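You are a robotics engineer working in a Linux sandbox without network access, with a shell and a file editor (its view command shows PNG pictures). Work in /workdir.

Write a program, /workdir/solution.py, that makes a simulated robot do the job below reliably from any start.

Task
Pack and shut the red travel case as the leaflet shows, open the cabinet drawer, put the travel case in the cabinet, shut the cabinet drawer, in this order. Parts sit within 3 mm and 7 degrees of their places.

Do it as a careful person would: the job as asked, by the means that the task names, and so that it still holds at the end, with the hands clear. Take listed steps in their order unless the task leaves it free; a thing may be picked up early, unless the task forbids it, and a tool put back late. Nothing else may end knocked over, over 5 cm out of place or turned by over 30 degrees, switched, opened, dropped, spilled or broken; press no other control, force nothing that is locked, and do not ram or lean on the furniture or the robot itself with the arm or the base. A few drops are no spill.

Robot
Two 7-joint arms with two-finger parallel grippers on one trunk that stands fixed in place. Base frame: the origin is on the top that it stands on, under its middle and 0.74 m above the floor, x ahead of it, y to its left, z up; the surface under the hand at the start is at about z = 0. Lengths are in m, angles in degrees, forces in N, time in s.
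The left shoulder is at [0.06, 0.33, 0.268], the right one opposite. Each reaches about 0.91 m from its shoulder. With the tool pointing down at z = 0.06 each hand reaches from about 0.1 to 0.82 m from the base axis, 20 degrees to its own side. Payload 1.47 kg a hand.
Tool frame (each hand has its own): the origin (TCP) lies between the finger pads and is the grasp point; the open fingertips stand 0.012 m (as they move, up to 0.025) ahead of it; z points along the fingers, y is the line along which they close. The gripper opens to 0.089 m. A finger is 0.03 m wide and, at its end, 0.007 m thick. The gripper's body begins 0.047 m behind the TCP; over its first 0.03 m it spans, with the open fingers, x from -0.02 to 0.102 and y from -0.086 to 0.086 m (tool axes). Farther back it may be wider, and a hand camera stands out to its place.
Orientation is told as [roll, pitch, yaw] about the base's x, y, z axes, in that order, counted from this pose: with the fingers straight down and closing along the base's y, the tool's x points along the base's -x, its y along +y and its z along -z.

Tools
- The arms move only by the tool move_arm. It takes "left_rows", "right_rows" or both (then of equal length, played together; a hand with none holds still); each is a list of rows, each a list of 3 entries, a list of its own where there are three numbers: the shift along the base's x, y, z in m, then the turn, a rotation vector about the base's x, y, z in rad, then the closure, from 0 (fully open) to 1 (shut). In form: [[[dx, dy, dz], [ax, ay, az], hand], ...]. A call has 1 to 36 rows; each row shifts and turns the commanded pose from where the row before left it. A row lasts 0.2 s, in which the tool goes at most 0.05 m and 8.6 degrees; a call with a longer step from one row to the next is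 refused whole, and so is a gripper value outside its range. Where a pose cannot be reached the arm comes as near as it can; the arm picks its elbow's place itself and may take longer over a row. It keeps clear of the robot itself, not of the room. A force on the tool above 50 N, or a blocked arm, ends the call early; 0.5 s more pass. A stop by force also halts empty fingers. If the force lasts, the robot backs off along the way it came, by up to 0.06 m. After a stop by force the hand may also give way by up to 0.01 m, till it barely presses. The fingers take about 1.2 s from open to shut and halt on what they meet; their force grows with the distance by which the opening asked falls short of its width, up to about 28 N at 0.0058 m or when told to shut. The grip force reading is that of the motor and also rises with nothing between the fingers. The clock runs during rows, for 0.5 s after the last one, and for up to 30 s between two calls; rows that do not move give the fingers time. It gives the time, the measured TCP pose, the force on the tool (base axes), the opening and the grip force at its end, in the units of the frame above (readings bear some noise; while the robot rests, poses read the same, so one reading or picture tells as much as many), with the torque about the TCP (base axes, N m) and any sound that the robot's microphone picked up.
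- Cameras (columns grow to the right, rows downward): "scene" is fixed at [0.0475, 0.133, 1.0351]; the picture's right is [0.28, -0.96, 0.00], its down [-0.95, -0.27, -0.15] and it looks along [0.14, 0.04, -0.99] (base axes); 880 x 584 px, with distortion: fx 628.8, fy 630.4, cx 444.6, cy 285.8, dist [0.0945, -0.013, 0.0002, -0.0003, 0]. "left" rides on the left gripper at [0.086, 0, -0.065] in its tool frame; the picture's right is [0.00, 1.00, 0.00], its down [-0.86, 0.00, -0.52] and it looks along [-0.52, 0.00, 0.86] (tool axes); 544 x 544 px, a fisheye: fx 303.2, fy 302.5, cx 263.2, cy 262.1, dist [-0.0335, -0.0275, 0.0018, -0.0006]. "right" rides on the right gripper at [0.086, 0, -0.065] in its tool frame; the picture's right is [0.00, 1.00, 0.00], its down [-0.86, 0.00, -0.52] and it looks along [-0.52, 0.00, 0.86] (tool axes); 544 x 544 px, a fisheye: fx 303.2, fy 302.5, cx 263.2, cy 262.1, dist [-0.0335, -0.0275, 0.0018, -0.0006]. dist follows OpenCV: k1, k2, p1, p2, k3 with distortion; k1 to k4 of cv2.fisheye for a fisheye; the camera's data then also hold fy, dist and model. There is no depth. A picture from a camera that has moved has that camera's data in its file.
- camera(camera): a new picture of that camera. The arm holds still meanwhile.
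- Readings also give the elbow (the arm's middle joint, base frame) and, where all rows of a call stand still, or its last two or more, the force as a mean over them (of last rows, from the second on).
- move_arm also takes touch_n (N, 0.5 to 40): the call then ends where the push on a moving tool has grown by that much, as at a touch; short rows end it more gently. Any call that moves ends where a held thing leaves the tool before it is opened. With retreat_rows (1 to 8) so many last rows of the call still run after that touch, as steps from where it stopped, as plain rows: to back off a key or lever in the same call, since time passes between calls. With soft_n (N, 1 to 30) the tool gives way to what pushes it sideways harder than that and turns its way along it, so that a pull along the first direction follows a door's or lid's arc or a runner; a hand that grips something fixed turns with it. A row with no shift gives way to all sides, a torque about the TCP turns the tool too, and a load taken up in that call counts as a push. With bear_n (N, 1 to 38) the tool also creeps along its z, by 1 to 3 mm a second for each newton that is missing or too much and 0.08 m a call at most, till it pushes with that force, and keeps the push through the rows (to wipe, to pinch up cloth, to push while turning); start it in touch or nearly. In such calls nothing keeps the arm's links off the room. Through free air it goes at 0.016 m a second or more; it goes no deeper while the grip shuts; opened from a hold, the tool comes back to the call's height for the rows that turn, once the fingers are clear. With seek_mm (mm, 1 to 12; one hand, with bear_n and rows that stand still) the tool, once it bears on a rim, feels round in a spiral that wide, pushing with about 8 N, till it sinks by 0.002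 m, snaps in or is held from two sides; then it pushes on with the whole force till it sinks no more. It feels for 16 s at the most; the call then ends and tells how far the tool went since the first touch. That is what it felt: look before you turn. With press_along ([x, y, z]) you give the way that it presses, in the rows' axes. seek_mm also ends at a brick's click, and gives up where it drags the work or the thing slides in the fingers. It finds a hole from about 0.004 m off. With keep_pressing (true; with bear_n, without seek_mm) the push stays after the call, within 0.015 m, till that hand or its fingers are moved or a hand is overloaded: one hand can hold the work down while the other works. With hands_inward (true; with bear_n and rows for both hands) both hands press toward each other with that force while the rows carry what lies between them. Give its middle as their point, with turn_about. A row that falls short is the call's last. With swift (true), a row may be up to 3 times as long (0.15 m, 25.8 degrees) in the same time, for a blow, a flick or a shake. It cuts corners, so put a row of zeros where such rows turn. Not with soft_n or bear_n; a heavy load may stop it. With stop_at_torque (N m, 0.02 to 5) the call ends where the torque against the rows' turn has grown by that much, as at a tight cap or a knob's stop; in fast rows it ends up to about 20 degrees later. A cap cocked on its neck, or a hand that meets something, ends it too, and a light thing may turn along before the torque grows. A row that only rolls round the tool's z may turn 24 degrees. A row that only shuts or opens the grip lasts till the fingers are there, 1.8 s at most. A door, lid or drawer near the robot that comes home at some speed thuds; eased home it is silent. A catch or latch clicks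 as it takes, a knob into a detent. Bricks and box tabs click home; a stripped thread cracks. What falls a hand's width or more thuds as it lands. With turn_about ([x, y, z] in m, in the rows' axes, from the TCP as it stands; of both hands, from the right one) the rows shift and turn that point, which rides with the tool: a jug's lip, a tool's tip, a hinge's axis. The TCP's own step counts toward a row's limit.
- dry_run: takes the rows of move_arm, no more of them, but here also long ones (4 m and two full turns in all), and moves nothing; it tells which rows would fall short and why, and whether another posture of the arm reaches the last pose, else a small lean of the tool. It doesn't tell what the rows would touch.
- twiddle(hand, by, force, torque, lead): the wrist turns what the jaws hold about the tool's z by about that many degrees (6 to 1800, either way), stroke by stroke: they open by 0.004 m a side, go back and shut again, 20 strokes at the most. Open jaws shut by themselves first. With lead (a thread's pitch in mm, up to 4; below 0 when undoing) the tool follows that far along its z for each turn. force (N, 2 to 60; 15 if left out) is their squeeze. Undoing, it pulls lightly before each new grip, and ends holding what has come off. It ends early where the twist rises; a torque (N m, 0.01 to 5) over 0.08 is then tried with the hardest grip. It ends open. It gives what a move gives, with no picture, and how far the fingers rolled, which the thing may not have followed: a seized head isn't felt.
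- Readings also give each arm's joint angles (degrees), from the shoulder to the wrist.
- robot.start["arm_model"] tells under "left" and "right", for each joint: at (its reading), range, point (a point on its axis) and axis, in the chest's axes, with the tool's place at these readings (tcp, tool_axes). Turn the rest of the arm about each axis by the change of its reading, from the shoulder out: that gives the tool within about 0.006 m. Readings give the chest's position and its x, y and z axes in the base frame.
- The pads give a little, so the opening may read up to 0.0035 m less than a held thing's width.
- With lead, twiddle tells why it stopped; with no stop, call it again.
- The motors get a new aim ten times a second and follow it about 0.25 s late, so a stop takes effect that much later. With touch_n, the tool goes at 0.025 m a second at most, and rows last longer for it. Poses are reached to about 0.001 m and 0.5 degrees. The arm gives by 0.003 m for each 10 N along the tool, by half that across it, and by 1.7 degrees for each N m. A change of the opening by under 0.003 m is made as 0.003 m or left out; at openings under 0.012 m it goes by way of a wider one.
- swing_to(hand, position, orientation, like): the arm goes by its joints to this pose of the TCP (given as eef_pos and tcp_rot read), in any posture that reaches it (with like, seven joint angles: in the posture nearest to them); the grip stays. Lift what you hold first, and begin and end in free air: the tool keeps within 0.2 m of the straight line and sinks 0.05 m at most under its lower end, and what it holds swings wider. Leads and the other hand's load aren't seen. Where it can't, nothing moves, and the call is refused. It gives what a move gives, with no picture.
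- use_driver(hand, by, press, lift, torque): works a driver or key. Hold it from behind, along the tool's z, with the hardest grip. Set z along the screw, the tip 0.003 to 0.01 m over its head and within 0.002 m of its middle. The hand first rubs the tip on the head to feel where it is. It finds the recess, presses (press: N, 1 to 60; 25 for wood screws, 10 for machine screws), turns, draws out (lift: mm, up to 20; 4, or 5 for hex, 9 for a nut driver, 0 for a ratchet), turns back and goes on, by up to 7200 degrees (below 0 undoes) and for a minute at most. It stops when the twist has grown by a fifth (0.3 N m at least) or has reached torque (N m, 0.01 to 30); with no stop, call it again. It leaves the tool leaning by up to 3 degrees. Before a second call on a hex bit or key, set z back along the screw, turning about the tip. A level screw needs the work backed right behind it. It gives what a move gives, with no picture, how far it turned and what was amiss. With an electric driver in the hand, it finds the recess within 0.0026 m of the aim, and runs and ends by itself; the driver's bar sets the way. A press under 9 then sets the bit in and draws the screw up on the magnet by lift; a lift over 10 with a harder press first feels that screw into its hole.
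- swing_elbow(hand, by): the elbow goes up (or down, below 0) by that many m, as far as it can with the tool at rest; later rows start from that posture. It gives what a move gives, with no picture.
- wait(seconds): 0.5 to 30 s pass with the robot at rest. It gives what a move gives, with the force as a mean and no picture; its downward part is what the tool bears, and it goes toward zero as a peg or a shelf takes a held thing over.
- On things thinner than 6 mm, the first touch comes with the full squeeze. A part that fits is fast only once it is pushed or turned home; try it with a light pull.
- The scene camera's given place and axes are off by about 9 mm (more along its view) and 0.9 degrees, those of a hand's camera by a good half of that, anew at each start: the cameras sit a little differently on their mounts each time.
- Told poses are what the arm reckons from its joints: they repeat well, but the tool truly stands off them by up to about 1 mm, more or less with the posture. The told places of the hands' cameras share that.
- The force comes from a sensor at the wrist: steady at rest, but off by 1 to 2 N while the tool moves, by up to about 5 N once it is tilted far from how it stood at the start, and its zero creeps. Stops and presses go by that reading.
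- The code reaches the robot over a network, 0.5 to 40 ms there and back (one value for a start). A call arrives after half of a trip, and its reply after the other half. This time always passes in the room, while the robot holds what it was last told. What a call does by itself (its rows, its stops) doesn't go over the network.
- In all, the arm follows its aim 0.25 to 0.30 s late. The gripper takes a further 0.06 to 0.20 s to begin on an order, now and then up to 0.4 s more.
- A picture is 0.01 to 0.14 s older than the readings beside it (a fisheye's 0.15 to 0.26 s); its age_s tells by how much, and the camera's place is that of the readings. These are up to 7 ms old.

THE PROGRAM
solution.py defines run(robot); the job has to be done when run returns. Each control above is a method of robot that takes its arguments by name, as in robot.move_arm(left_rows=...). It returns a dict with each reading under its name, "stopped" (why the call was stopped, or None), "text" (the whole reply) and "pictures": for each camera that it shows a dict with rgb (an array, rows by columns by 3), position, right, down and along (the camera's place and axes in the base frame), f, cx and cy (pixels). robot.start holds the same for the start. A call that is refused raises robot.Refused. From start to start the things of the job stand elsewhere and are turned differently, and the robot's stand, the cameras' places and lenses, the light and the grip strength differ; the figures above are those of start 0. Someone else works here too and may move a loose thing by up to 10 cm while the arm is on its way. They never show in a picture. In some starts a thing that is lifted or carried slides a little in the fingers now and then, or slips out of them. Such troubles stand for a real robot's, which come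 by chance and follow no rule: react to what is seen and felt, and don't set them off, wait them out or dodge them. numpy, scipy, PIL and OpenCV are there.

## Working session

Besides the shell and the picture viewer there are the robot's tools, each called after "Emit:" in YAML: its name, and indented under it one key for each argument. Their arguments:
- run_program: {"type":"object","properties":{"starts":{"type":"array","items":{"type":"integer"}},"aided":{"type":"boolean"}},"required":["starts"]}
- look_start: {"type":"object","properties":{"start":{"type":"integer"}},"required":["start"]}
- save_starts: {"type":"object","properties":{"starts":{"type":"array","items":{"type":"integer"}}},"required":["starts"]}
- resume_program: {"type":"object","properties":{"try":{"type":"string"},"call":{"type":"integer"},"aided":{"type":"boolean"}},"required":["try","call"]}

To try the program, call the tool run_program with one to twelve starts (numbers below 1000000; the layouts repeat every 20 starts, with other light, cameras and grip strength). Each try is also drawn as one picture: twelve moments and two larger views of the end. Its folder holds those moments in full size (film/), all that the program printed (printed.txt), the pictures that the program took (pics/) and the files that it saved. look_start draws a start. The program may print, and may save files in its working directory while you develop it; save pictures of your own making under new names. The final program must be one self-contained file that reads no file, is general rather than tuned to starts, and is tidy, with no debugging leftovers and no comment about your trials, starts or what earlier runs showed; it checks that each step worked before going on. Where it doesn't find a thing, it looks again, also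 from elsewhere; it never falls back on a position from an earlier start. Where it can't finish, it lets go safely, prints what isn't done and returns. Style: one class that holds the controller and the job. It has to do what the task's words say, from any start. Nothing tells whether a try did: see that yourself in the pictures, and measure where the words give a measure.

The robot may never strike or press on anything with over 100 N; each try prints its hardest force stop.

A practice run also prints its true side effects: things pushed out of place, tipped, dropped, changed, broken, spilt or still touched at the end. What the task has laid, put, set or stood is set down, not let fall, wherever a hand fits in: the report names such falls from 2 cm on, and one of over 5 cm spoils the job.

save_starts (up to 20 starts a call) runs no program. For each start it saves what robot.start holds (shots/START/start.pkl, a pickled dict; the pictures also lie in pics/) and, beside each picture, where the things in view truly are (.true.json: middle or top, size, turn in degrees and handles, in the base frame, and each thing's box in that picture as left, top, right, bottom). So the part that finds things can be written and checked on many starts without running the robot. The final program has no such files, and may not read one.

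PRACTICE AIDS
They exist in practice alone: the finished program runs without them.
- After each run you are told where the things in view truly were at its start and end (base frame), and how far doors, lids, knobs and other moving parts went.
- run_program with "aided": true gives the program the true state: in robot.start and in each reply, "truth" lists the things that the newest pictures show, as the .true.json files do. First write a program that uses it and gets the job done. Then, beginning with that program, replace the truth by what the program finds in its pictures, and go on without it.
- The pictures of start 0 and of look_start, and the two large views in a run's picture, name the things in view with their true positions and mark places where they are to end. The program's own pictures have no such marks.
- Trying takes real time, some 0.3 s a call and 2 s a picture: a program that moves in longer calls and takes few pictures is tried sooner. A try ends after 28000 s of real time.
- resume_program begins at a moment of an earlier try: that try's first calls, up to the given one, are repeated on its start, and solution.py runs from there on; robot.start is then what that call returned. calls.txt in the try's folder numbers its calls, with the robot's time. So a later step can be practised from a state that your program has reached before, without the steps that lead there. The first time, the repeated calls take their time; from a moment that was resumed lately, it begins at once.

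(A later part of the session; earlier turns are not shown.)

```bash
cd /workdir && cat dev/mk.sh && cat dev/a_head.py dev/b_geo.py
```

```text
#!/bin/sh
# mk.sh final | mk.sh [STOP] [extra.py]
cd /workdir; cat dev/a_head.py dev/b_geo.py dev/c_vis.py dev/d_plan.py dev/e_job.py > dev/main.py
if [ "$1" = final ]; then cp dev/main.py solution.py; else (cat dev/main.py dev/shim.py; echo "STOP = ${1:-99}; VERB = True"; [ -n "$2" ] && cat $2) > solution.py; fi
python -c "import ast;ast.parse(open('solution.py').read())"
"""Pack the manicure set, shut its travel case and put the case away in the cabinet drawer.

Lengths are in mm and angles in degrees. A place is (x, y, yaw) on the table. A pose is
(x, y, z, yaw, pitch, roll) of a TCP: with all angles zero the fingers point down and the hand's
camera is on the side of the robot; a positive pitch raises the camera.
"""
from collections import namedtuple
from functools import partial
from itertools import product

import cv2
import numpy as np
from scipy.ndimage import gaussian_filter1d, map_coordinates
from scipy.optimize import least_squares
from scipy.spatial.transform import Rotation

Setback = RuntimeError

# ---------------------------------------------------------------------------------- the robot

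SHOULDER = {'left': np.array([60., 330, 268]), 'right': np.array([60., -330, 268])}
OTHER = {'left': 'right', 'right': 'left'}
SIDE = {'left': 1, 'right': -1}
PARK = {'left': np.array([210., 610, 300, -118, 0, 0]), 'right': np.array([210., -610, 300, 118, 0, 0])}
LOOKOUTS = [('right', 300, -170), ('left', 300, 250), ('right', 330, -400), ('left', 330, 470),
            ('right', 240, -60), ('left', 240, 100)]
COLUMNS = [(60, 330, 62), (60, -330, 62), (10, 0, 55)]  # x, y, radius
HAND_BALLS = np.array([[0, 0, 8, 17], [0, 42, -66, 30], [0, -42, -66, 30], [86, 0, -65, 21],
                       [0, 0, -120, 42], [0, 0, -180, 46], [0, 0, -247, 50]], float)  # x, y, z, radius
CAMERA = np.array([86., 0, -65])
SIGHT = np.array([-.309, 0, .951])  # the line of sight through the picture's free part
FULL_GAP = 88.8
FINGER = 7.  # thickness at the tip

# --------------------------------------------------------------------------------- the things

# The case's frame lies on the middle of its hinge, with y toward the lid. As the leaflet shows,
# each tool ends centred under the loop of its lane with its tip toward -x, the lid's tools first.
LOOP_X, LOOP_MOUTH = -22., -16.5
LID_FLOOR, BASE_FLOOR, RIM, HINGE, SHUT_HEIGHT = 6.7, 5., 13.4, 13.7, 27.5
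RAIL_TOP = 18.
DRAWER_TRAVEL, DRAWER_FLOOR = 135., 23.5

# lane: y in the case; berth: y on the rest; profile: (x, half width) from the tip to the rear;
# grip: x and height of the fingertips on the tool; feed: depth in the loop, first and last pitch
# and skew with which it is laid, so that the fingers stay clear of the case's walls.
Tool = namedtuple('Tool', 'name lane berth length width height profile grip feed')
TOOLS = [
    Tool('ear pick', 28.8, 48, 74, 5, 4,
         [(-37, .8), (-32, 2), (-29, .9), (-15, .9), (-9, 2.5), (36, 2.5), (37, 1.5)], (30, 0), (21, -7, -2, 0)),
    Tool('nail file', 12.3, -16, 80, 9, 4,
         [(-40, .3), (-32, 3), (-25, 4), (-10, 4.4), (35, 4.6), (40, 2)], (41, 0), (20, -7, -2, 5)),
    Tool('cuticle pusher', 45.3, -48, 80, 6, 4,
         [(-40, 1.2), (-35, 2.7), (-23, 1.2), (-17, 3), (24, 3), (27, 1.2), (34, 2), (40, .3)], (30, 0),
         (19, -7, -2, -4.5)),
    Tool('fingernail clipper', -12.3, -80, 52, 10, 7,
         [(-26, 1.5), (-20, 3.2), (-10, 4.6), (0, 5), (26, 5)], (30, 3), (5, -10, -10, 0)),
    Tool('toenail clipper', -45.3, 16, 62, 12, 7,
         [(-31, 2), (-23, 4), (-12, 5.5), (0, 6), (31, 6)], (35, 3), (5, -8, -8, 0)),
    Tool('tweezers', -28.8, 80, 78, 8, 5,
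         [(-39, 1.8), (-30, 3.3), (-20, 4.1), (15, 4.1), (39, 1.3)], (22, 0), (14, -6, -2, 0)),
]

# Boxes for keeping clear of things: half length along x, lowest y, highest y, top.
SOLIDS = {'case': [(70, -57, 57, 15)], 'shut case': [(70, -29, 29, 28)], 'rest': [(40, -100, 100, 25)],
          'cabinet': [(129, -94, 94, 92)], 'drawer': [(121, -89, 60, 77), (11, -118, -89, 55)]}


def rectangle(x0, x1, y0, y1):
    return np.array([[x0, y0], [x1, y0], [x1, y1], [x0, y1]], float)


def outline(corners, low, high, facing=1):
    """Stations (x, y, normal x, normal y, low z, high z) on the sides of a polygon."""
    stations = []
    for a, b in zip(corners, np.roll(corners, -1, 0)):
        length = np.linalg.norm(b - a)
        x, y = (b - a) / length
        stations += [[*(a + s * np.array([x, y])), facing * y, -facing * x, low, high]
                     for s in np.linspace(9, length - 9, 20 if length > 100 else 12)]
    return np.array(stations)


def leaflet_strip(up, columns, half, weight):
    """A level strip of the leaflet's leaning face, that far up from its lower edge."""
    y = .47 * up - 96.5
    return Layer('pink', .88 * up, [rectangle(x - half, x + half, y - 5, y + 5) for x in columns], weight, 0)


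# How things look from above: the cell of the finest search and layers of colour. A layer with a
# rim also asks that its colour ends at its polygons.
Layer = namedtuple('Layer', 'colour height polygons weight rim')
HALVES = [rectangle(-67.4, 67.4, 3.15, 54.2), rectangle(-67.4, 67.4, -54.2, -3.15)]
PATTERNS = {
    'case': (1, [Layer('red', 11, HALVES, 1, 10), Layer('black', 10, [rectangle(-27, -17, -52, 52)], .3, 0)]),
    'shut case': (1, [Layer('red', 22, [rectangle(-69, 69, -27.5, 27.5)], 1, 10)]),
    'rest': (1, [Layer('brown', 6, [rectangle(-40, 40, -100, 100)], 1, 10),
                 Layer('blue', 22, [rectangle(-36, 36, 77, 83)], .3, 0)]),
    'cabinet': (2, [Layer('orange', 92, [rectangle(-129, 129, -93.5, 93.5)], 1, 25)]),
    'knob': (.5, [Layer('brass', 44, [rectangle(-11, 11, -6, 6)], 1, 4)]),
    'leaflet': (2, [leaflet_strip(up, (-133, 0, 133), 45, .25) for up in (48, 95, 172, 205)]
                + [leaflet_strip(up, (0,), 200, -.3) for up in (8, 137)]
                + [leaflet_strip(up, (-200, -67, 67, 200), 8, -.3) for up in (72, 190)]),
}
PATTERNS.update({tool.name: (.4, [Layer('light', .7 * tool.height, [
    np.array(tool.profile + [(x, -y) for x, y in tool.profile[::-1]], float)], 1, 2)]) for tool in TOOLS})

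# Sharp edges for exact fits: the colour that ends at them, and their stations.
EDGES = {'case': ('green', np.vstack([outline(half, 11.7, RIM, -1) for half in HALVES])),
         'cabinet': ('orange', outline(rectangle(-129, 129, -93.5, 93.5), 0, 92))}


# ----------------------------------------------------------------------------------- geometry

def at(place, x=0., y=0., z=0., yaw=0., pitch=0., roll=0.):
    """Poses given in the frame of a place, in the base frame. All arguments broadcast."""
    place = np.asarray(place, float)
    cos, sin = np.cos(np.radians(place[..., 2])), np.sin(np.radians(place[..., 2]))
    return np.stack(np.broadcast_arrays(place[..., 0] + cos * x - sin * y, place[..., 1] + sin * x + cos * y,
                                        z, place[..., 2] + yaw, pitch, roll), -1)


def shifted(place, x=0., y=0., yaw=0.):
    return at(place, x, y, 0., yaw)[..., [0, 1, 3]]


def local(place, points):
    """x and y of points in the frame of a place."""
    cos, sin = np.cos(np.radians(place[..., 2])), np.sin(np.radians(place[..., 2]))
    x, y = points[..., 0] - place[..., 0], points[..., 1] - place[..., 1]
    return cos * x + sin * y, cos * y - sin * x


def axes(pose):
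    turn = Rotation.from_euler('ZYX', pose[..., 3:].reshape(-1, 3), degrees=True)
    return (turn.as_matrix() * [-1, 1, -1]).reshape(pose.shape[:-1] + (3, 3))


def by(pose, point):
    """The pose that brings this point of the tool frame to where `pose` has the TCP."""
    return np.concatenate([pose[..., :3] - axes(pose) @ np.asarray(point, float), pose[..., 3:]], -1)


def raised(pose, height):
    return pose + np.multiply.outer(height, [0, 0, 1, 0, 0, 0])


def wrap(angle):
    return (angle + 180) % 360 - 180


def dot(a, b):
    return (a * b).sum(-1)


def unit(vector):
    return vector / (np.linalg.norm(vector, axis=-1, keepdims=True) + 1e-9)


def grid(*values):
    """All combinations of the values, one array for each argument."""
    return np.array(list(product(*values)), float).T


def fingertip(gap):
    """How far the fingertips stand ahead of the TCP."""
    return 25.2 - (gap - 18) ** 2 / 390


def footprint(name, place):
    """Points on the table around a thing."""
    half, y0, y1, _ = SOLIDS[name][0]
    x, y = grid(np.linspace(-half, half, 4), np.linspace(y0, y1, 4))
    return at(np.asarray(place)[..., None, :], x, y)[..., :3]


def distance(points, name, place):
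    """From points to a thing; below zero inside it."""
    x, y = local(place, points)
    z = points[..., 2] + 0 * x
    if name == 'leaflet':
        return np.max([abs(x) - 210, z - 265, .47 * z - .88 * (y + 97)], 0)
    sides = np.array([[abs(x) - half, np.maximum(y0 - y, y - y1), z - top] for half, y0, y1, top in SOLIDS[name]])
    return (np.linalg.norm(np.maximum(sides, 0), axis=1) + np.minimum(sides.max(1), 0)).min(0)


def clearance(points, things):
    """From points to the nearest of these things and the robot's columns."""
    return np.min([np.hypot(points[..., 0] - x, points[..., 1] - y) - radius for x, y, radius in COLUMNS]
                  + [distance(points, name, place) for name, place in things.items()], 0)


def posture(hand, pose):
    """With the elbow up: the wrist from the shoulder, the wrist's bend, and the last joint's angle."""
    frame = axes(pose)
    ahead = frame[..., 2]
    flange = pose[..., :3] - 246.7 * ahead - SHOULDER[hand]
    forearm = flange * [1, 1, 0]
    for _ in range(5):
        outward = unit(forearm - dot(forearm, ahead)[..., None] * ahead)
        wrist = flange - 76 * outward
        span = np.linalg.norm(wrist, axis=-1, keepdims=True)
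        rise = np.arcsin(unit(wrist)[..., 2:]) + np.arccos(np.clip((span ** 2 - 34786) / (595.4 * span), -1, 1))
        elbow = 297.7 * (np.cos(rise) * unit(wrist * [1, 1, 0]) + np.sin(rise) * [0, 0, 1])
        forearm = unit(wrist - elbow) - [0, 0, .2]
    bend = np.arccos(np.clip(dot(unit(forearm), ahead), -1, 1))
    twist = np.arctan2(-dot(outward, frame[..., 1]), dot(outward, frame[..., 0]))
    return wrist, np.degrees(bend), np.degrees(twist)


def room(hand, pose, things, load=()):
    """The least margin of a pose to the arm's limits and to things; load: held points, tool frame."""
    wrist, bend, twist = posture(hand, pose)
    span = np.linalg.norm(wrist, axis=-1)
    balls = np.array([*HAND_BALLS, *([*point, 0] for point in load)])
    centres = pose[..., None, :3] + np.einsum('...ij,kj->...ki', axes(pose), balls[:, :3])
    return np.min([span - 140, 635 - span, 2 * (bend - 10), 2 * (165 - bend), 2 * (172 - abs(twist)),
                   (clearance(centres, things) - balls[:, 3]).min(-1),
                   clearance(wrist + SHOULDER[hand], things) - 52], 0)


def bearing(hand, points):
    return np.degrees(np.arctan2(points[..., 1] - SHOULDER[hand][1], points[..., 0] - SHOULDER[hand][0]))


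def winding(hand, pose):
    """A pose's angles with the yaw told from the shoulder, on the branch that the last joint takes."""
    twist = posture(hand, pose)[2]
    return np.r_[twist + wrap(bearing(hand, pose) - pose[3] - 180 - twist), pose[4:]]


def routes(hand, start, goal):
    """Level ways from above one pose to above another, with their costs: the higher and the more
    bowed the dearer, and turning on the way rather than first or last."""
    first, last = winding(hand, start), winding(hand, goal)
    way = goal[:2] - start[:2]
    steps = np.linspace(0, 1, int(max(np.linalg.norm(way) / 40, abs(last - first).max() / 7.5)) + 2)[:, None]
    timings = [(steps, steps, 0), (np.vstack([0 * steps, steps]), np.vstack([steps, 1 + 0 * steps]), 2),
               (np.vstack([steps, 1 + 0 * steps]), np.vstack([0 * steps, steps]), 2)]
    for lift, bow, (gone, turned, cost) in product((0, 15, 35, 70, 120, 190, 270), (0, 100, -100), timings):
        points = start[:2] + gone * way + bow * np.sin(np.pi * gone) * unit(way[::-1] * [-1, 1])
        angles = first + turned * (last - first)
        angles[:, 0] = bearing(hand, points) - angles[:, 0] - 180
        height = np.full(len(points), max(start[2], goal[2]) + lift)
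        yield np.c_[points, height, angles], cost + lift / 40 + abs(bow) / 30
```

```bash
cd /workdir && cat dev/c_vis.py dev/d_plan.py
```

```text
# ------------------------------------------------------------------------------------- vision

def ramp(value, zero, one):
    return np.clip((value - zero) / (one - zero), 0, 1)


def colours(rgb):
    """How much each pixel has of the colours of the things, balanced on the grey table."""
    image = cv2.GaussianBlur(rgb.astype(np.float32), (0, 0), .7) + 1
    darkest, brightest = image.min(2), image.max(2)
    grey = (darkest > .62 * brightest) & (darkest > 60)
    red, green, blue = np.moveaxis(image / (np.median(image[grey], 0) if grey.any() else 150), 2, 0)
    warm, yellow = np.log(red / green), np.log(green / blue)
    return {'green': green,
            'red': ramp(warm, .3, .6) * ramp(yellow, .35, .15),
            'pink': ramp(warm, .08, .3) * ramp(yellow, .35, .15),
            'orange': ramp(warm, .3, .55) * ramp(yellow, .12, .35),
            'brass': ramp(yellow, .6, .9) * ramp(warm, .5, .35),
            'brown': ramp(warm + yellow, .1, .25) * ramp(warm, .6, .45) * ramp(green, .6, .45),
            'blue': ramp(yellow, -.15, -.35),
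            'black': ramp(warm, .6, .3) * ramp(green, .55, .4),
            'light': ramp(np.maximum(green, blue), .3, .55)}


def make_view(picture, pose, gap, mount):
    """A hand's picture with its colours and the part of it that the gripper leaves free."""
    frame = Rotation.from_matrix([picture['right'], picture['down'], picture['along']]).as_matrix()
    view = {**picture, **colours(picture['rgb']), 'origin': 1000 * np.array(picture['position']),
            'frame': frame, 'mount': mount}
    rows, columns = np.indices(picture['rgb'].shape[:2])
    seen = ((np.hypot(columns - picture['cx'], rows - picture['cy']) < 295) & (rows < 440)).astype(np.uint8)
    tip, inner = fingertip(gap) + 3, gap / 2 - 2
    for side in (1, -1):
        section = [(inner, tip), (inner + 13, tip), (inner + 22, tip - 35), (85, -47), (inner, -47)]
        finger = np.array([[x, side * y, z] for x in (-17, 17) for y, z in section])
        cv2.fillConvexPoly(seen, cv2.convexHull(np.int32(project(view, pose[:3] + finger @ axes(pose).T))), 0)
    view['seen'] = seen.astype(np.float32)
    return view


def project(view, points):
    """Fisheye pixels of points; the view's mount corrects the camera's told place and axes."""
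    turn = Rotation.from_rotvec(np.radians(view['mount'][3:])).as_matrix()
    x, y, z = np.moveaxis(((points - view['origin']) @ view['frame'].T - view['mount'][:3]) @ turn, -1, 0)
    radius = np.hypot(x, y) + 1e-9
    angle = np.minimum(np.arctan2(radius, z), 1.3)
    scale = angle * np.polyval([*view['dist'][::-1], 1], angle ** 2) / radius
    return np.stack([view['f'] * x * scale + view['cx'], view['fy'] * y * scale + view['cy']], -1)


def top_view(views, colour, points):
    """The mean colour at a grid of points, and which of them any view shows."""
    total = count = 0
    for view in views:
        pixels = project(view, points).astype(np.float32)
        seen = cv2.remap(view['seen'], pixels, None, cv2.INTER_LINEAR)
        total = total + seen * cv2.remap(view[colour].astype(np.float32), pixels, None, cv2.INTER_LINEAR)
        count = count + seen
    return total / np.maximum(count, 1), np.minimum(count, 1)


def stencils(polygons, rim, cell, radius):
    """Weights over the inside of polygons and over a rim round them."""
    inside = np.zeros((8 * radius + 4,) * 2, np.uint8)
    cv2.fillPoly(inside, [np.int32(np.round(16 * (4 * (p / cell + radius) + 1.5))) for p in polygons], 1, shift=4)
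    near = cv2.distanceTransform(1 - inside, cv2.DIST_L2, 5) <= 4 * rim / cell
    masks = [cv2.resize(np.float32(mask), None, fx=.25, fy=.25, interpolation=cv2.INTER_AREA)
             for mask in (inside, near & (inside == 0))]
    return [mask / max(mask.sum(), 1) for mask in masks]


def search(views, layers, centre, reach, yaws, cell, base):
    """The place on a grid round a centre at which the layers of a pattern fit best, and its score."""
    radius = int(max(np.linalg.norm(np.vstack(layer.polygons), axis=1).max() + layer.rim
                     for layer in layers) / cell) + 2
    far_x, far_y = np.broadcast_to(np.int32(np.divide(reach, cell)), 2)
    y, x = cell * np.mgrid[-far_y - radius:far_y + radius + 1, -far_x - radius:far_x + radius + 1]
    parts = []
    for colour, height, polygons, weight, rim in layers:
        image, seen = top_view(views, colour, at(centre, x, y, base + height)[..., :3])
        if colour == 'light':  # a light tool can't be told from the bare table behind it
            telling = 1 - cv2.morphologyEx(image, cv2.MORPH_OPEN, np.ones((int(8 / cell) * 2 + 1,) * 2))
            image, seen = image * telling, seen * telling
        inside, around = stencils(polygons, rim, cell, radius)
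        parts += [(2 * image - seen, weight * inside), (image, -weight * around)] if rim else [(image, weight * inside)]
    scores = []
    for yaw in yaws:
        turn = cv2.getRotationMatrix2D((radius, radius), -float(yaw), 1)
        scores.append(sum(cv2.matchTemplate(image, cv2.warpAffine(weights, turn, weights.shape), cv2.TM_CCORR)
                          for image, weights in parts))
    k, row, column = np.unravel_index(np.argmax(scores), np.shape(scores))
    return shifted(centre, cell * (column - far_x), cell * (row - far_y), yaws[k]), scores[k][row, column]


def match(views, name, centre, reach, spread, base=0.):
    """Where a thing is within a reach and a spread of yaw from a place, and how well it fits (up to 1)."""
    cell, layers = PATTERNS[name]
    place, _ = search(views, layers, centre, reach, np.arange(-spread, spread + 1, 5), 4 * cell, base)
    return search(views, layers, place, 6 * cell, np.arange(-5, 5.1, .5) if spread else [0], cell, base)


def silhouette(view, stations, place):
    """Pixels and pixel normals of a thing's outline as the camera sees it."""
    x, y, nx, ny, low, high = stations.T
    foot, top, along, outside = project(view, np.array([
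        at(place, x, y, low), at(place, x, y, high), at(place, x - ny, y + nx, high),
        at(place, x + nx, y + ny, high)])[..., :3])
    normals = unit((along - top)[:, ::-1] * [-1, 1])
    normals *= np.sign(dot(outside - top, normals))[:, None]
    return np.where((dot(foot - top, normals) > 0)[:, None], foot, top), normals


def trace(view, name, place, span):
    """The edges that a view shows within a span of pixels from a thing's outline."""
    colour, stations = EDGES[name]
    pixels, normals = silhouette(view, stations, place)
    offsets = np.arange(-span, span + .1, .25)
    lines = (pixels[:, None] + offsets[:, None] * normals[:, None]).T[::-1]
    fall = -4 * gaussian_filter1d(map_coordinates(view[colour], lines, order=1), 2, axis=0, order=1)
    best = fall.argmax(0)
    clear = (map_coordinates(view['seen'], lines, order=1).min(0) > .9) & (fall.max(0) > .05)
    clear &= (best > 0) & (best < len(offsets) - 1)
    return stations[clear], (pixels + offsets[best, None] * normals)[clear], normals[clear]


def solve(views, traces, place, mount, freedom, scale):
    """The place and, as far as it is free, the camera's mount that fit traced edges; and the misfit."""
    def misfits(values):
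        trial = mount + freedom * values[3:] * [5, 5, 5, .5, .5, .5]
        return np.concatenate([dot(silhouette({**view, 'mount': trial}, stations, place + values[:3])[0] - marks,
                                   normals) for view, (stations, marks, normals) in zip(views, traces)]
                              + [values * np.r_[.01, .01, .01, np.full(6, .3)]])

    result = least_squares(misfits, np.zeros(9), loss='cauchy', f_scale=scale, max_nfev=10 * len(views))
    return (place + result.x[:3], mount + freedom * result.x[3:] * [5, 5, 5, .5, .5, .5],
            np.median(abs(result.fun)))


def fit(view, name, place, freedom=0):
    """Refine a place on a thing's edges. Gives it with the traced edges, or None if they don't fit."""
    mount = view['mount']
    for span in (12, 6, 3, 2):
        edges = trace({**view, 'mount': mount}, name, place, span)
        if len(edges[0]) < 20:
            return None
        place, mount, misfit = solve([view], [edges], place, mount, freedom, max(.5, span / 5))
    return (place, edges) if misfit < .8 else None


# ----------------------------------------------------------------- where the hands have to go

def sighting(point, span, yaw, pitch):
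    """Poses from which the camera sees a point at that distance."""
    return by(at([*point[:2], 0], 0, 0, point[2], yaw, pitch), CAMERA + span * SIGHT)


def hinge_grip(case, x, flip):
    return at(case, x, 0, 34, flip)


def rest_grip(rest, end, flip):
    """Across the ends of the rails."""
    return at(rest, 0, 103 * end, 32, 90 + flip)


def holder(case, z):
    """With the fingertips on the rims at the case's front end."""
    return at(case, -81, 0, z, 0, -25)


def lid_grip(case, lifted, side):
    """With a corner of the fingertips on the lid's end wall, when the lid is lifted by that angle."""
    cos, sin = np.cos(np.radians(lifted)), np.sin(np.radians(lifted))
    pitch = side * (46 + 8 * side - lifted)
    return by(at(case, 68.7, 36 * cos + 5.2 * sin, HINGE + 36 * sin - 5.2 * cos, 90 * side, pitch),
              [-15 * side, 0, 25.2])


def astride(case, ajar, flip):
    """The pose and gap with a finger on either side of the edge of a lid that is ajar by that angle."""
    cos, sin = np.cos(np.radians(ajar)), np.sin(np.radians(ajar))
    gap = (6 * cos + HINGE) / sin + 5
    return at(case, 35, gap / 2 - 57 * cos - 2.5, HINGE + 57 * sin - 6 + fingertip(gap), flip), gap


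def body_grip(shut, base, flip, pitch):
    """Across the shut case, down over the walls of its lower half."""
    return by(at(shut, 0, 0, base + 8.5, flip, pitch), [0, 0, fingertip(56)])


def drawer_grips():
    """Grips in the drawer's frame, as (pose, gap before, width, least opening of the drawer)."""
    knob = [(by(at([0, 0, 0], 0, -114, 44, 90 * side, -side * lean, roll), [0, 0, 12]), 45, 22, 0)
            for side, lean, roll in product((1, -1), (10, 25), (0, 20, -20, 35, -35))]
    panel = [(by(at([0, 0, 0], x, -83.5, 64, flip, pitch), [0, 0, 25]), 30, 12, 50)
             for x, flip, pitch in product((0, 70, -70), (0, 180), (0, 25))]
    return knob + panel


def packing_room(case, things):
    """The least margin of both hands' work at the open case."""
    work = [('left', holder(case, 32)), ('right', at(case, 41, 0, 75))]
    work += [('right', at(case, x, y, 32, yaw)) for y in (-40, 40) for x, yaw in ((45, 0), (55, -90), (12, -90))]
    return np.min([room(hand, pose, things) for hand, pose in work]
                  + [clearance(footprint('case', case), things).min(-1)], 0)


def lid_room(hand, side, case, things):
    poses = [lid_grip(case, lifted, side) for lifted in range(0, 103, 17)]
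    return np.min([room(hand, pose, things) for pose in poses + [at(case, 0, -30, 40, 90)]], 0)


def picking_room(rest, things):
    return np.min([room('right', at(rest, 35, y, z), things) for y in (-80, 0, 80) for z in (43, 90)], 0)


def sweep(start, goal):
    """Places along a straight slide, in the last but one axis."""
    return start + np.linspace(0, 1, 7)[:, None] * (goal - start)[..., None, :]


def spots(yaws):
    return grid(range(150, 451, 20), range(-260, 261, 20), yaws).T
```

```bash
cd /workdir && cat dev/e_job.py
```

```text
class Job:
    """The controller of the two arms and the steps of the job."""

    def __init__(self, robot):
        self.robot = robot
        self.readings = robot.start
        self.aim = {hand: self.pose(hand) for hand in SIDE}
        self.opening = {hand: self.gap(hand) for hand in SIDE}
        self.mount = {hand: np.zeros(6) for hand in SIDE}
        self.load = {hand: [] for hand in SIDE}  # points of what a hand holds, in its tool frame
        self.level = 0.  # the table's height as the right arm tells it
        self.things = {}  # the places of all that stands on the table
        self.home = None  # where the rest belongs, once it is moved aside
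        self.laid = set()  # the tools that have left the rest

    # ------------------------------------------------------------------------------ controller

    def pose(self, hand):
        return np.r_[1000 * np.array(self.readings[hand + '_eef_pos']), self.readings[hand + '_tcp_rot'][::-1]]

    def gap(self, hand):
        return 1000 * self.readings[hand + '_finger_gap']

    def rows(self, hand, poses, pace, turn_pace):
        rows, last = [], self.aim[hand]
        closure = float(np.clip(1 - self.opening[hand] / FULL_GAP, 0, 1))
        for pose in poses:
            shift, turn = pose[:3] - last[:3], Rotation.from_matrix(axes(pose) @ axes(last).T).as_rotvec()
            count = int(max(np.linalg.norm(shift) / pace, np.degrees(np.linalg.norm(turn)) / turn_pace)) + 1
            rows += [[(shift / count / 1000).tolist(), (turn / count).tolist(), closure]] * count
            last = pose
        return rows

    def move(self, hand, poses, pace=45., touch=None):
        """Go through poses at so many mm a row. With touch, stop at that force and tell whether it came."""
        poses = np.atleast_2d(poses)
        rows = self.rows(hand, poses, pace, min(pace, 8.3))
        self.aim[hand] = poses[-1]
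        for first in range(0, len(rows), 36):
            limits = {'touch_n': touch} if touch else {}
            reply = self.readings = self.robot.move_arm(**{hand + '_rows': rows[first:first + 36]}, **limits)
            if reply['stopped'] or 'short by' in reply['text']:
                self.aim[hand] = self.pose(hand)
                if touch and 'as much as was asked' in str(reply['stopped']):
                    return True
                raise Setback(f"the {hand} arm stopped: {reply['stopped'] or 'out of reach'}")
        return False

    def trim(self, hand):
        """Take out what the tool still stands off its aim."""
        goal, self.aim[hand] = self.aim[hand], self.pose(hand)
        self.move(hand, goal)

    def fingers(self, hand, gap):
        if gap != self.opening[hand]:
            self.opening[hand] = gap
            self.move(hand, self.aim[hand])
        return self.gap(hand)

    def reaches(self, hand, poses):
        poses = poses[np.unique(np.linspace(0, len(poses) - 1, 36).round().astype(int))]
        return 'short' not in self.robot.dry_run(**{hand + '_rows': self.rows(hand, poses, np.inf, np.inf)})['text']

    def travel(self, hand, goal, then=(), pace=45.):
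        """Go to a pose over the top of things, if that and the poses to follow are in reach."""
        ways = [(cost - min(room(hand, way, self.things, self.load[hand]).min(), 10), way)
                for way, cost in routes(hand, self.aim[hand], goal)]
        for _, way in sorted(ways, key=lambda entry: entry[0])[:3]:
            if self.reaches(hand, np.array([*way, goal, *then])):
                self.move(hand, [*way, goal], pace)
                return True
        return False

    def approach(self, hand, plans, without=(), cost=0., pace=45.):
        """Of several plans (option, step, pose), go to the start of the best one and give its index."""
        plans = np.array(plans, ndmin=3)
        turn = np.array([abs(winding(hand, plan[0]) - winding(hand, self.aim[hand])).max() for plan in plans])
        margins = room(hand, plans, self.obstacles(*without)).min(1)
        for index in np.argsort(cost + turn / 30 - np.minimum(margins, 15))[:6]:
            if margins[index] > -12 and self.travel(hand, plans[index, 0], plans[index, 1:], pace):
                return index
        raise Setback(f'the {hand} arm finds no way there')

    def obstacles(self, *without):
        return {name: place for name, place in self.things.items() if name not in without}

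    def park(self, hand):
        if np.linalg.norm(self.aim[hand][:3] - PARK[hand][:3]) > 20:
            self.approach(hand, PARK[hand])

    def grasp(self, hand, pose, gap, width):
        """Come down on a thing with the fingers at that gap, and close them on its width."""
        self.fingers(hand, gap)
        if self.move(hand, pose, 5, touch=3):
            raise Setback('the fingers met something on the way down')
        if not max(width - 4, .8) < self.fingers(hand, 0) < width + 2.5:
            self.release(hand, gap)
            raise Setback('the grip missed')

    def release(self, hand, gap, rise=40):
        self.load[hand] = []
        self.fingers(hand, gap)
        self.move(hand, raised(self.aim[hand], np.array([12, rise])), 12)

    def take_along(self, hand, name):
        """Count a thing to the hand that has grasped it, no longer to the table."""
        points = footprint(name, self.things[name])
        self.load[hand] = (points - self.aim[hand][:3]) @ axes(self.aim[hand])
        return self.things.pop(name)

    def let_go(self):
        """Set down what is held where it is, and lift the hands off."""
        for hand in SIDE:
            self.aim[hand] = self.pose(hand)
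            if len(self.load[hand]):
                self.move(hand, raised(self.aim[hand], 27 - self.aim[hand][2]), 4, touch=3)
            if self.aim[hand][2] < 110 or len(self.load[hand]):
                self.release(hand, self.gap(hand) + 8 if self.opening[hand] == 0 else self.opening[hand], 60)

    # --------------------------------------------------------------------------------- looking

    def picture(self, hand):
        self.readings = self.robot.wait(seconds=.6)
        picture = self.robot.camera(camera=hand)['pictures'][hand]
        return make_view(picture, self.pose(hand), self.gap(hand), self.mount[hand])

    def look(self, hand, point, span, yaw=None):
        """A view of a point from above: with the hand near that yaw, else with the least turn."""
        turn, pitch = grid(range(-180, 180, 20), (18, 0, 35))
        poses = sighting(point, span, turn + (self.aim[hand][3] if yaw is None else yaw), pitch)
        self.approach(hand, poses[:, None], cost=abs(pitch - 18) / 4 + abs(turn) / 8 * (yaw is not None))
        return self.picture(hand)

    def locate(self, hand, name, span=160, base=0.):
        """Look closely at a thing, following it if it has been moved. Gives the last view."""
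        for attempt in range(4):
            known = self.things[name]
            view = self.look(hand, [*known[:2], base + 10], span + 150 * (attempt % 2))
            if self.recognise(view, name, 60 + 100 * (attempt % 2), base):
                if attempt % 2 == 0 and np.linalg.norm(self.things[name][:2] - known[:2]) < 30:
                    return view
        raise Setback(f'the {name} is not to be seen')

    def recognise(self, view, name, reach, base=0.):
        """Update the place of a thing from a view, if it shows there."""
        place, score = match([view], name, self.things[name], reach, 60, base)
        found = score > .3 and (fit(view, name, place, not view['mount'].any()) if name in EDGES else (place,))
        if found:
            self.things[name] = found[0]
        return bool(found)

    def survey(self):
        """Find the things from high above, from more places as long as one is missing."""
        views = [make_view(self.robot.start['pictures'][hand], self.aim[hand], self.gap(hand), self.mount[hand])
                 for hand in SIDE] if self.readings is self.robot.start else []
        for hand in SIDE:
            self.move(hand, raised(self.aim[hand], max(330 - self.aim[hand][2], 0)))
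        for count, (hand, x, y) in enumerate(LOOKOUTS):
            if count > 1:
                self.park(OTHER[hand])
            azimuth = bearing(hand, np.array([x, y]))
            self.readings = self.robot.swing_to(hand=hand, position=[x / 1000, y / 1000, .33], orientation=[0, 15, 180],
                                                like=[-SIDE[hand] * azimuth, -30, 0, 110, 0, 80, -SIDE[hand] * azimuth])
            self.aim[hand] = self.pose(hand)
            views.append(self.picture(hand))
            if count > 0:
                found = {name: match(views, name, np.array([400., 0, -90]), (600, 350), spread)
                         for name, spread in (('case', 180), ('rest', 180), ('cabinet', 80), ('leaflet', 60))}
                self.things = {name: place for name, (place, score) in found.items() if score > .25}
                if len(self.things) == len(found):
                    self.things['drawer'] = self.things['cabinet']
                    return
        raise Setback('not seen: ' + ', '.join(name for name in found if name not in self.things))

    def calibrate(self, hand):
        """Find how the hand's camera truly sits, from views of the open case from all sides."""
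        self.park(OTHER[hand])
        self.mount[hand][:] = 0
        self.locate(hand, 'case', 190)
        views, traces = [], []
        for twist, span, pitch, aside in ((260, 170, 18, 55), (260, 170, 18, -55), (180, 240, 18, 0),
                                          (100, 170, 18, 55), (100, 170, 18, -55), (150, 150, 0, 0)):
            point = np.r_[self.things['case'][:2], 10]
            turn, lean = grid((0, 20, -20, 45, -45), (0, 12, -12, 25, -25))
            poses = by(sighting(point, span, bearing(hand, point) - twist + turn, pitch + lean), [0, aside, 0])
            self.approach(hand, poses[:, None], cost=abs(turn) / 8 + abs(lean) / 4)
            views.append(self.picture(hand))
            found = fit(views[-1], 'case', match(views[-1:], 'case', self.things['case'], 20, 5)[0], 1)
            if not found:
                raise Setback('the case does not show clearly')
            traces.append(found[1])
        place, mount, misfit = solve(views, traces, self.things['case'], self.mount[hand], 1, .5)
        if misfit > .45:
            raise Setback('the views of the case disagree')
        self.things['case'], self.mount[hand][:] = place, mount

    # ----------------------------------------------------------------------------- making room

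    def plan_table(self):
        """Places for the case and the rest at which the hands have room, moving both little."""
        fixed, case, rest = self.obstacles('case', 'rest'), self.things['case'], self.things['rest']
        cases = np.vstack([case, spots(range(-140, -39, 10))])
        case_worth = np.minimum(packing_room(cases, fixed), 22) - 100 * (abs(wrap(cases[:, 2] + 90)) > 51)
        case_worth += np.clip(np.max([lid_room('right', side, cases, fixed) for side in (1, -1)], 0), 0, 15) / 5
        case_worth[0] += 4
        rests = np.vstack([rest, rest + grid(range(-100, 241, 20), range(-300, 161, 20), range(-60, 61, 20)).T])
        rests = rests[(picking_room(rests, fixed) > 0) | (np.arange(len(rests)) == 0)]
        slides = sweep(rest, rests)
        dragging = np.max([room('right', rest_grip(slides, end, flip), fixed).min(1)
                           for end, flip in product((1, -1), (0, 180))], 0)
        dragging = np.minimum(dragging, clearance(footprint('rest', slides[:, 1:]), fixed).min((1, 2)) + 5)
        dragging[0] = np.inf
        rest_worth = np.minimum(np.minimum(picking_room(rests, fixed), dragging), 22)
        rest_worth -= np.linalg.norm((rests - rest) * [1, 1, 3], axis=1) / 50
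        rest_worth[0] += 8
        cases, case_worth = cases[case_worth > 0], case_worth[case_worth > 0]
        keep = np.argsort(-rest_worth)[:300]
        rests, rest_worth = rests[keep], rest_worth[keep]
        if not len(cases):
            raise Setback('there is no room to work at the case')
        apart = np.array([distance(footprint('case', cases), 'rest', place).min(-1) for place in rests])
        worth = rest_worth[:, None] + case_worth + np.minimum(apart - 30, 0)
        r, c = np.unravel_index(worth.argmax(), worth.shape)
        return cases[c], rests[r]

    def arrange(self):
        """Bring the case and the rest to where the two hands can work on them."""
        self.park('left')
        self.locate('right', 'rest', 230)
        case, rest = self.plan_table()
        if np.linalg.norm(rest - self.things['rest']) > 1:
            swept = footprint('rest', sweep(self.things['rest'], rest)).reshape(-1, 3)
            if distance(swept, 'case', self.things['case']).min() < 15:
                asides = np.vstack([case, spots(case[2:])])
                free = np.min([distance(swept, 'case', asides[:, None]).min(-1) - 10,
                               room('right', hinge_grip(asides, 0, 0), self.obstacles('case')),
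                               clearance(footprint('case', asides), self.obstacles('case')).min(-1)], 0)
                self.move_case(asides[np.argmax(np.minimum(free, 15) - np.linalg.norm(asides - case, axis=1) / 50)])
            self.drag_rest(rest)
        self.move_case(case)

    def move_case(self, goal):
        """Carry the open case by its hinge, beside the tools if it holds any."""
        for _ in range(3):
            self.locate('right', 'case')
            off = self.things['case'] - goal
            if np.linalg.norm(off[:2]) < 8 and abs(wrap(off[2])) < 5:
                return
            x, flip = grid((38,) if self.laid else (0, 38, -48), (0, 180))
            here, there = hinge_grip(self.things['case'], x, flip), hinge_grip(goal, x, flip)
            plans = np.stack([raised(here, 25), here], 1)
            ending = np.minimum(room('right', there, self.obstacles('case')), 15)
            index = self.approach('right', plans, ['case'], abs(x) / 10 - ending)
            self.grasp('right', here[index], 26, 7)
            self.carry('right', 'case', goal, there[index], 15)
            self.release('right', 22)
        raise Setback('the case does not stay where it is put')

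    def carry(self, hand, name, goal, pose, height):
        """Lift the grasped case, take it to a place and lower it till it stands."""
        width = self.gap(hand)
        self.take_along(hand, name)
        try:
            self.move(hand, raised(self.aim[hand], 12), 5)
            self.approach(hand, raised(pose, height), [name, 'drawer', 'cabinet'], pace=25)
            if abs(self.gap(hand) - width) > 3:
                raise Setback('the case has slipped')
            self.move(hand, raised(pose, -2), 3, touch=3)
        finally:
            self.things[name] = goal + np.r_[self.aim[hand][:2] - pose[:2], self.aim[hand][3] - pose[3]]

    def drag_rest(self, goal):
        """Slide the rest over the table by the end of its rails."""
        for _ in range(3):
            self.locate('right', 'rest', 230)
            start = self.things['rest']
            if np.linalg.norm(start - goal) < 8:
                return
            plans = [rest_grip(sweep(start, goal), end, flip) for end, flip in product((1, -1), (0, 180))]
            plan = plans[self.approach('right', [[raised(plan[0], 30), *plan] for plan in plans], ['rest'])]
            self.grasp('right', plan[0], 62, 41)
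            self.home = start if self.home is None else self.home
            self.things['rest'] = goal
            self.move('right', plan, 5, touch=12)
            self.release('right', 55)
        raise Setback('the rest does not stay where it is put')

    # --------------------------------------------------------------------------------- packing

    def feel_level(self):
        """Touch the floor of the case, to know heights as the right arm tells them."""
        self.fingers('right', 0)
        pose = at(self.things['case'], 35, -29, BASE_FLOOR + fingertip(0))
        self.approach('right', [raised(pose, 20), pose], ['case'])
        self.move('right', raised(pose, 6), 5, touch=3)
        if not self.move('right', raised(pose, -5), 1, touch=2) or self.pose('right')[2] > pose[2] + 4:
            raise Setback('the floor of the case is not where it seems')
        self.level = self.pose('right')[2] - pose[2]
        self.release('right', 30)

    def pack(self, tool):
        """Bring a tool from the rest under its loop."""
        self.park('left')
        if tool.name not in self.laid:
            self.pick(tool)
            self.lay(tool)
        self.push_home(tool)

    def pick(self, tool):
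        grip_x, grip_z = tool.grip
        for _ in range(3):
            berth = shifted(self.things['rest'], 0, tool.berth)
            self.approach('right', at(berth, grip_x, 0, 90))
            self.fingers('right', tool.width + 14)
            view = self.picture('right')
            place, score = match([view], tool.name, berth, (8, 8), 10, RAIL_TOP)
            if score > .35:
                break
            self.locate('right', 'rest', 230)
        else:
            raise Setback(f'the {tool.name} is not to be seen')
        pose = at(place, grip_x, 0, RAIL_TOP + self.level + grip_z + fingertip(tool.width))
        self.move('right', raised(pose, 14), 15)
        self.grasp('right', pose, tool.width + 14, tool.width)
        self.load['right'] = [[x, 0, 25 + grip_z] for x in (grip_x + tool.length / 2, grip_x - tool.length / 2)]
        self.move('right', raised(pose, 20), 6)

    def tip_in_hand(self, view, tool):
        """The underside of the held tool's tip, in the tool frame."""
        pose, (grip_x, grip_z) = self.pose('right'), tool.grip
        depth = fingertip(tool.width) + grip_z
        held = np.r_[pose[:2], pose[3]]
        place, score = match([view], tool.name, shifted(held, -grip_x), (8, 2), 0, pose[2] - depth)
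        if score < .25 or self.gap('right') < max(tool.width - 4, .8):
            raise Setback(f'the {tool.name} is not in the hand as it should be')
        x, y = local(held, shifted(place, -tool.length / 2))
        return np.array([-x, y, depth])

    def lay(self, tool):
        """Slide the tip of the held tool into its loop and let it lie on the case's floor."""
        self.approach('right', at(self.things['case'], 41, tool.lane, 75), pace=35)
        view = self.picture('right')
        if not self.recognise(view, 'case', 20):
            self.locate('right', 'case', 190)
        tip = self.tip_in_hand(view, tool)
        floor = (LID_FLOOR if tool.lane > 0 else BASE_FLOOR) + self.level
        depth, first, last, skew = tool.feed

        def tip_at(inside, z, pitch, yaw=0):
            return by(at(self.things['case'], LOOP_MOUTH - inside, tool.lane, z, yaw, pitch), tip)

        self.move('right', tip_at(-3, floor + 4, first), 10)
        self.trim('right')
        self.move('right', tip_at(-3, floor - 1, first), 1, touch=1.5)
        if self.move('right', [tip_at(min(depth, 14), floor - .5, first, skew * .7),
                               tip_at(depth, floor - .3, last, skew)], 2, touch=5):
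            self.move('right', raised(self.aim['right'], .5))
        self.laid.add(tool.name)
        self.release('right', max(12, tool.width + 3.5))

    def lie_of(self, view, tool):
        """The place of a tool in or near its lane, in the case's frame."""
        case = self.things['case']
        place, score = match([view], tool.name, shifted(case, 0, tool.lane), (34, 5), 10,
                             LID_FLOOR if tool.lane > 0 else BASE_FLOOR)
        if score < .2:
            raise Setback(f'the {tool.name} is not in its lane')
        return np.r_[local(case, place), wrap(place[2] - case[2])]

    def push_home(self, tool):
        """Push a laid tool through its loop till it is seen to be in its place."""
        for _ in range(5):
            view = self.look('right', at(self.things['case'], -5, tool.lane, 10)[:3], 150)
            if not self.recognise(view, 'case', 30):
                view = self.locate('right', 'case')
            lie = self.lie_of(view, tool)
            if abs(lie[0] - LOOP_X) < 1.5 and abs(lie[1] - tool.lane) < 2 and abs(lie[2]) < 4.5:
                return
            self.push(tool, lie)
        raise Setback(f'the {tool.name} does not go into its place')

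    def push(self, tool, lie):
        """While the left hand holds the case, push a tool's rear end with the back of a finger,
        steering it onto the middle of its lane. A rear end close to the wall is started with the
        other finger outside the wall."""
        case = self.things['case']
        rear_x, rear_y, _ = shifted(lie, tool.length / 2)
        gap, goal = (0, LOOP_X + tool.length / 2) if rear_x < 50.5 else (24, 42)
        steer = np.clip(tool.lane - rear_y, -7, 7)
        y = np.sign(tool.lane) * np.clip(abs(tool.lane), 21 + abs(steer) / 2, 36 - abs(steer) / 2)
        z = (LID_FLOOR if tool.lane > 0 else BASE_FLOOR) + self.level + fingertip(gap) + .5
        behind = FINGER + gap / 2
        plans = np.array([at(case, np.array([rear_x + 1.5, rear_x + 1.5, (rear_x + 2 * goal) / 3, goal]) + behind,
                             y + steer * np.array([-.5, -.5, .5, .5]), z + np.array([15, 0, 0, 0]), yaw)
                          for yaw in (-90, 90)])
        plan = plans[self.approach('right', plans, ['case'])]
        self.fingers('right', gap)
        self.fingers('left', 58)
        self.approach('left', holder(case, 42), ['case'])
        if not self.move('left', holder(case, 27), 1.5, touch=3):
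            raise Setback('the left hand missed the case')
        self.move('left', raised(self.aim['left'], -2.5))
        if self.move('right', plan[1], 2, touch=2):
            plan[2:, 2] = self.aim['right'][2] + .4
        self.move('right', plan[2:], 3, touch=12)
        back = at(self.aim['right'][[0, 1, 3]], 0, 0, self.aim['right'][2])
        back[:2] += 2 * unit(plan[1, :2] - plan[3, :2])
        self.move('right', [back, raised(back, 25)], 12)
        self.move('left', holder(case, 50), 10)
        self.park('left')

    # ------------------------------------------------------------------------------- the lid

    def shut_case(self):
        pass

    # --------------------------------------------------------------------------------- the job

    def steps(self):
        return [('find the things', self.survey),
                ("calibrate the right hand's camera", partial(self.calibrate, 'right')),
                ('make room to work', self.arrange),
                ('feel the height of the case', self.feel_level),
                ("calibrate the left hand's camera", partial(self.calibrate, 'left')),
                *[(f'pack the {tool.name}', partial(self.pack, tool)) for tool in TOOLS]]

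    def run(self):
        steps = self.steps()
        for index, (name, step) in enumerate(steps):
            for _ in range(4):
                try:
                    step()
                    break
                except (Setback, self.robot.Refused) as setback:
                    print(f'{name}: {setback}')
                    self.let_go()
            else:
                print('Not done: ' + ', '.join(name for name, _ in steps[index:]))
                return
        print('Done.')


def run(robot):
    Job(robot).run()
```

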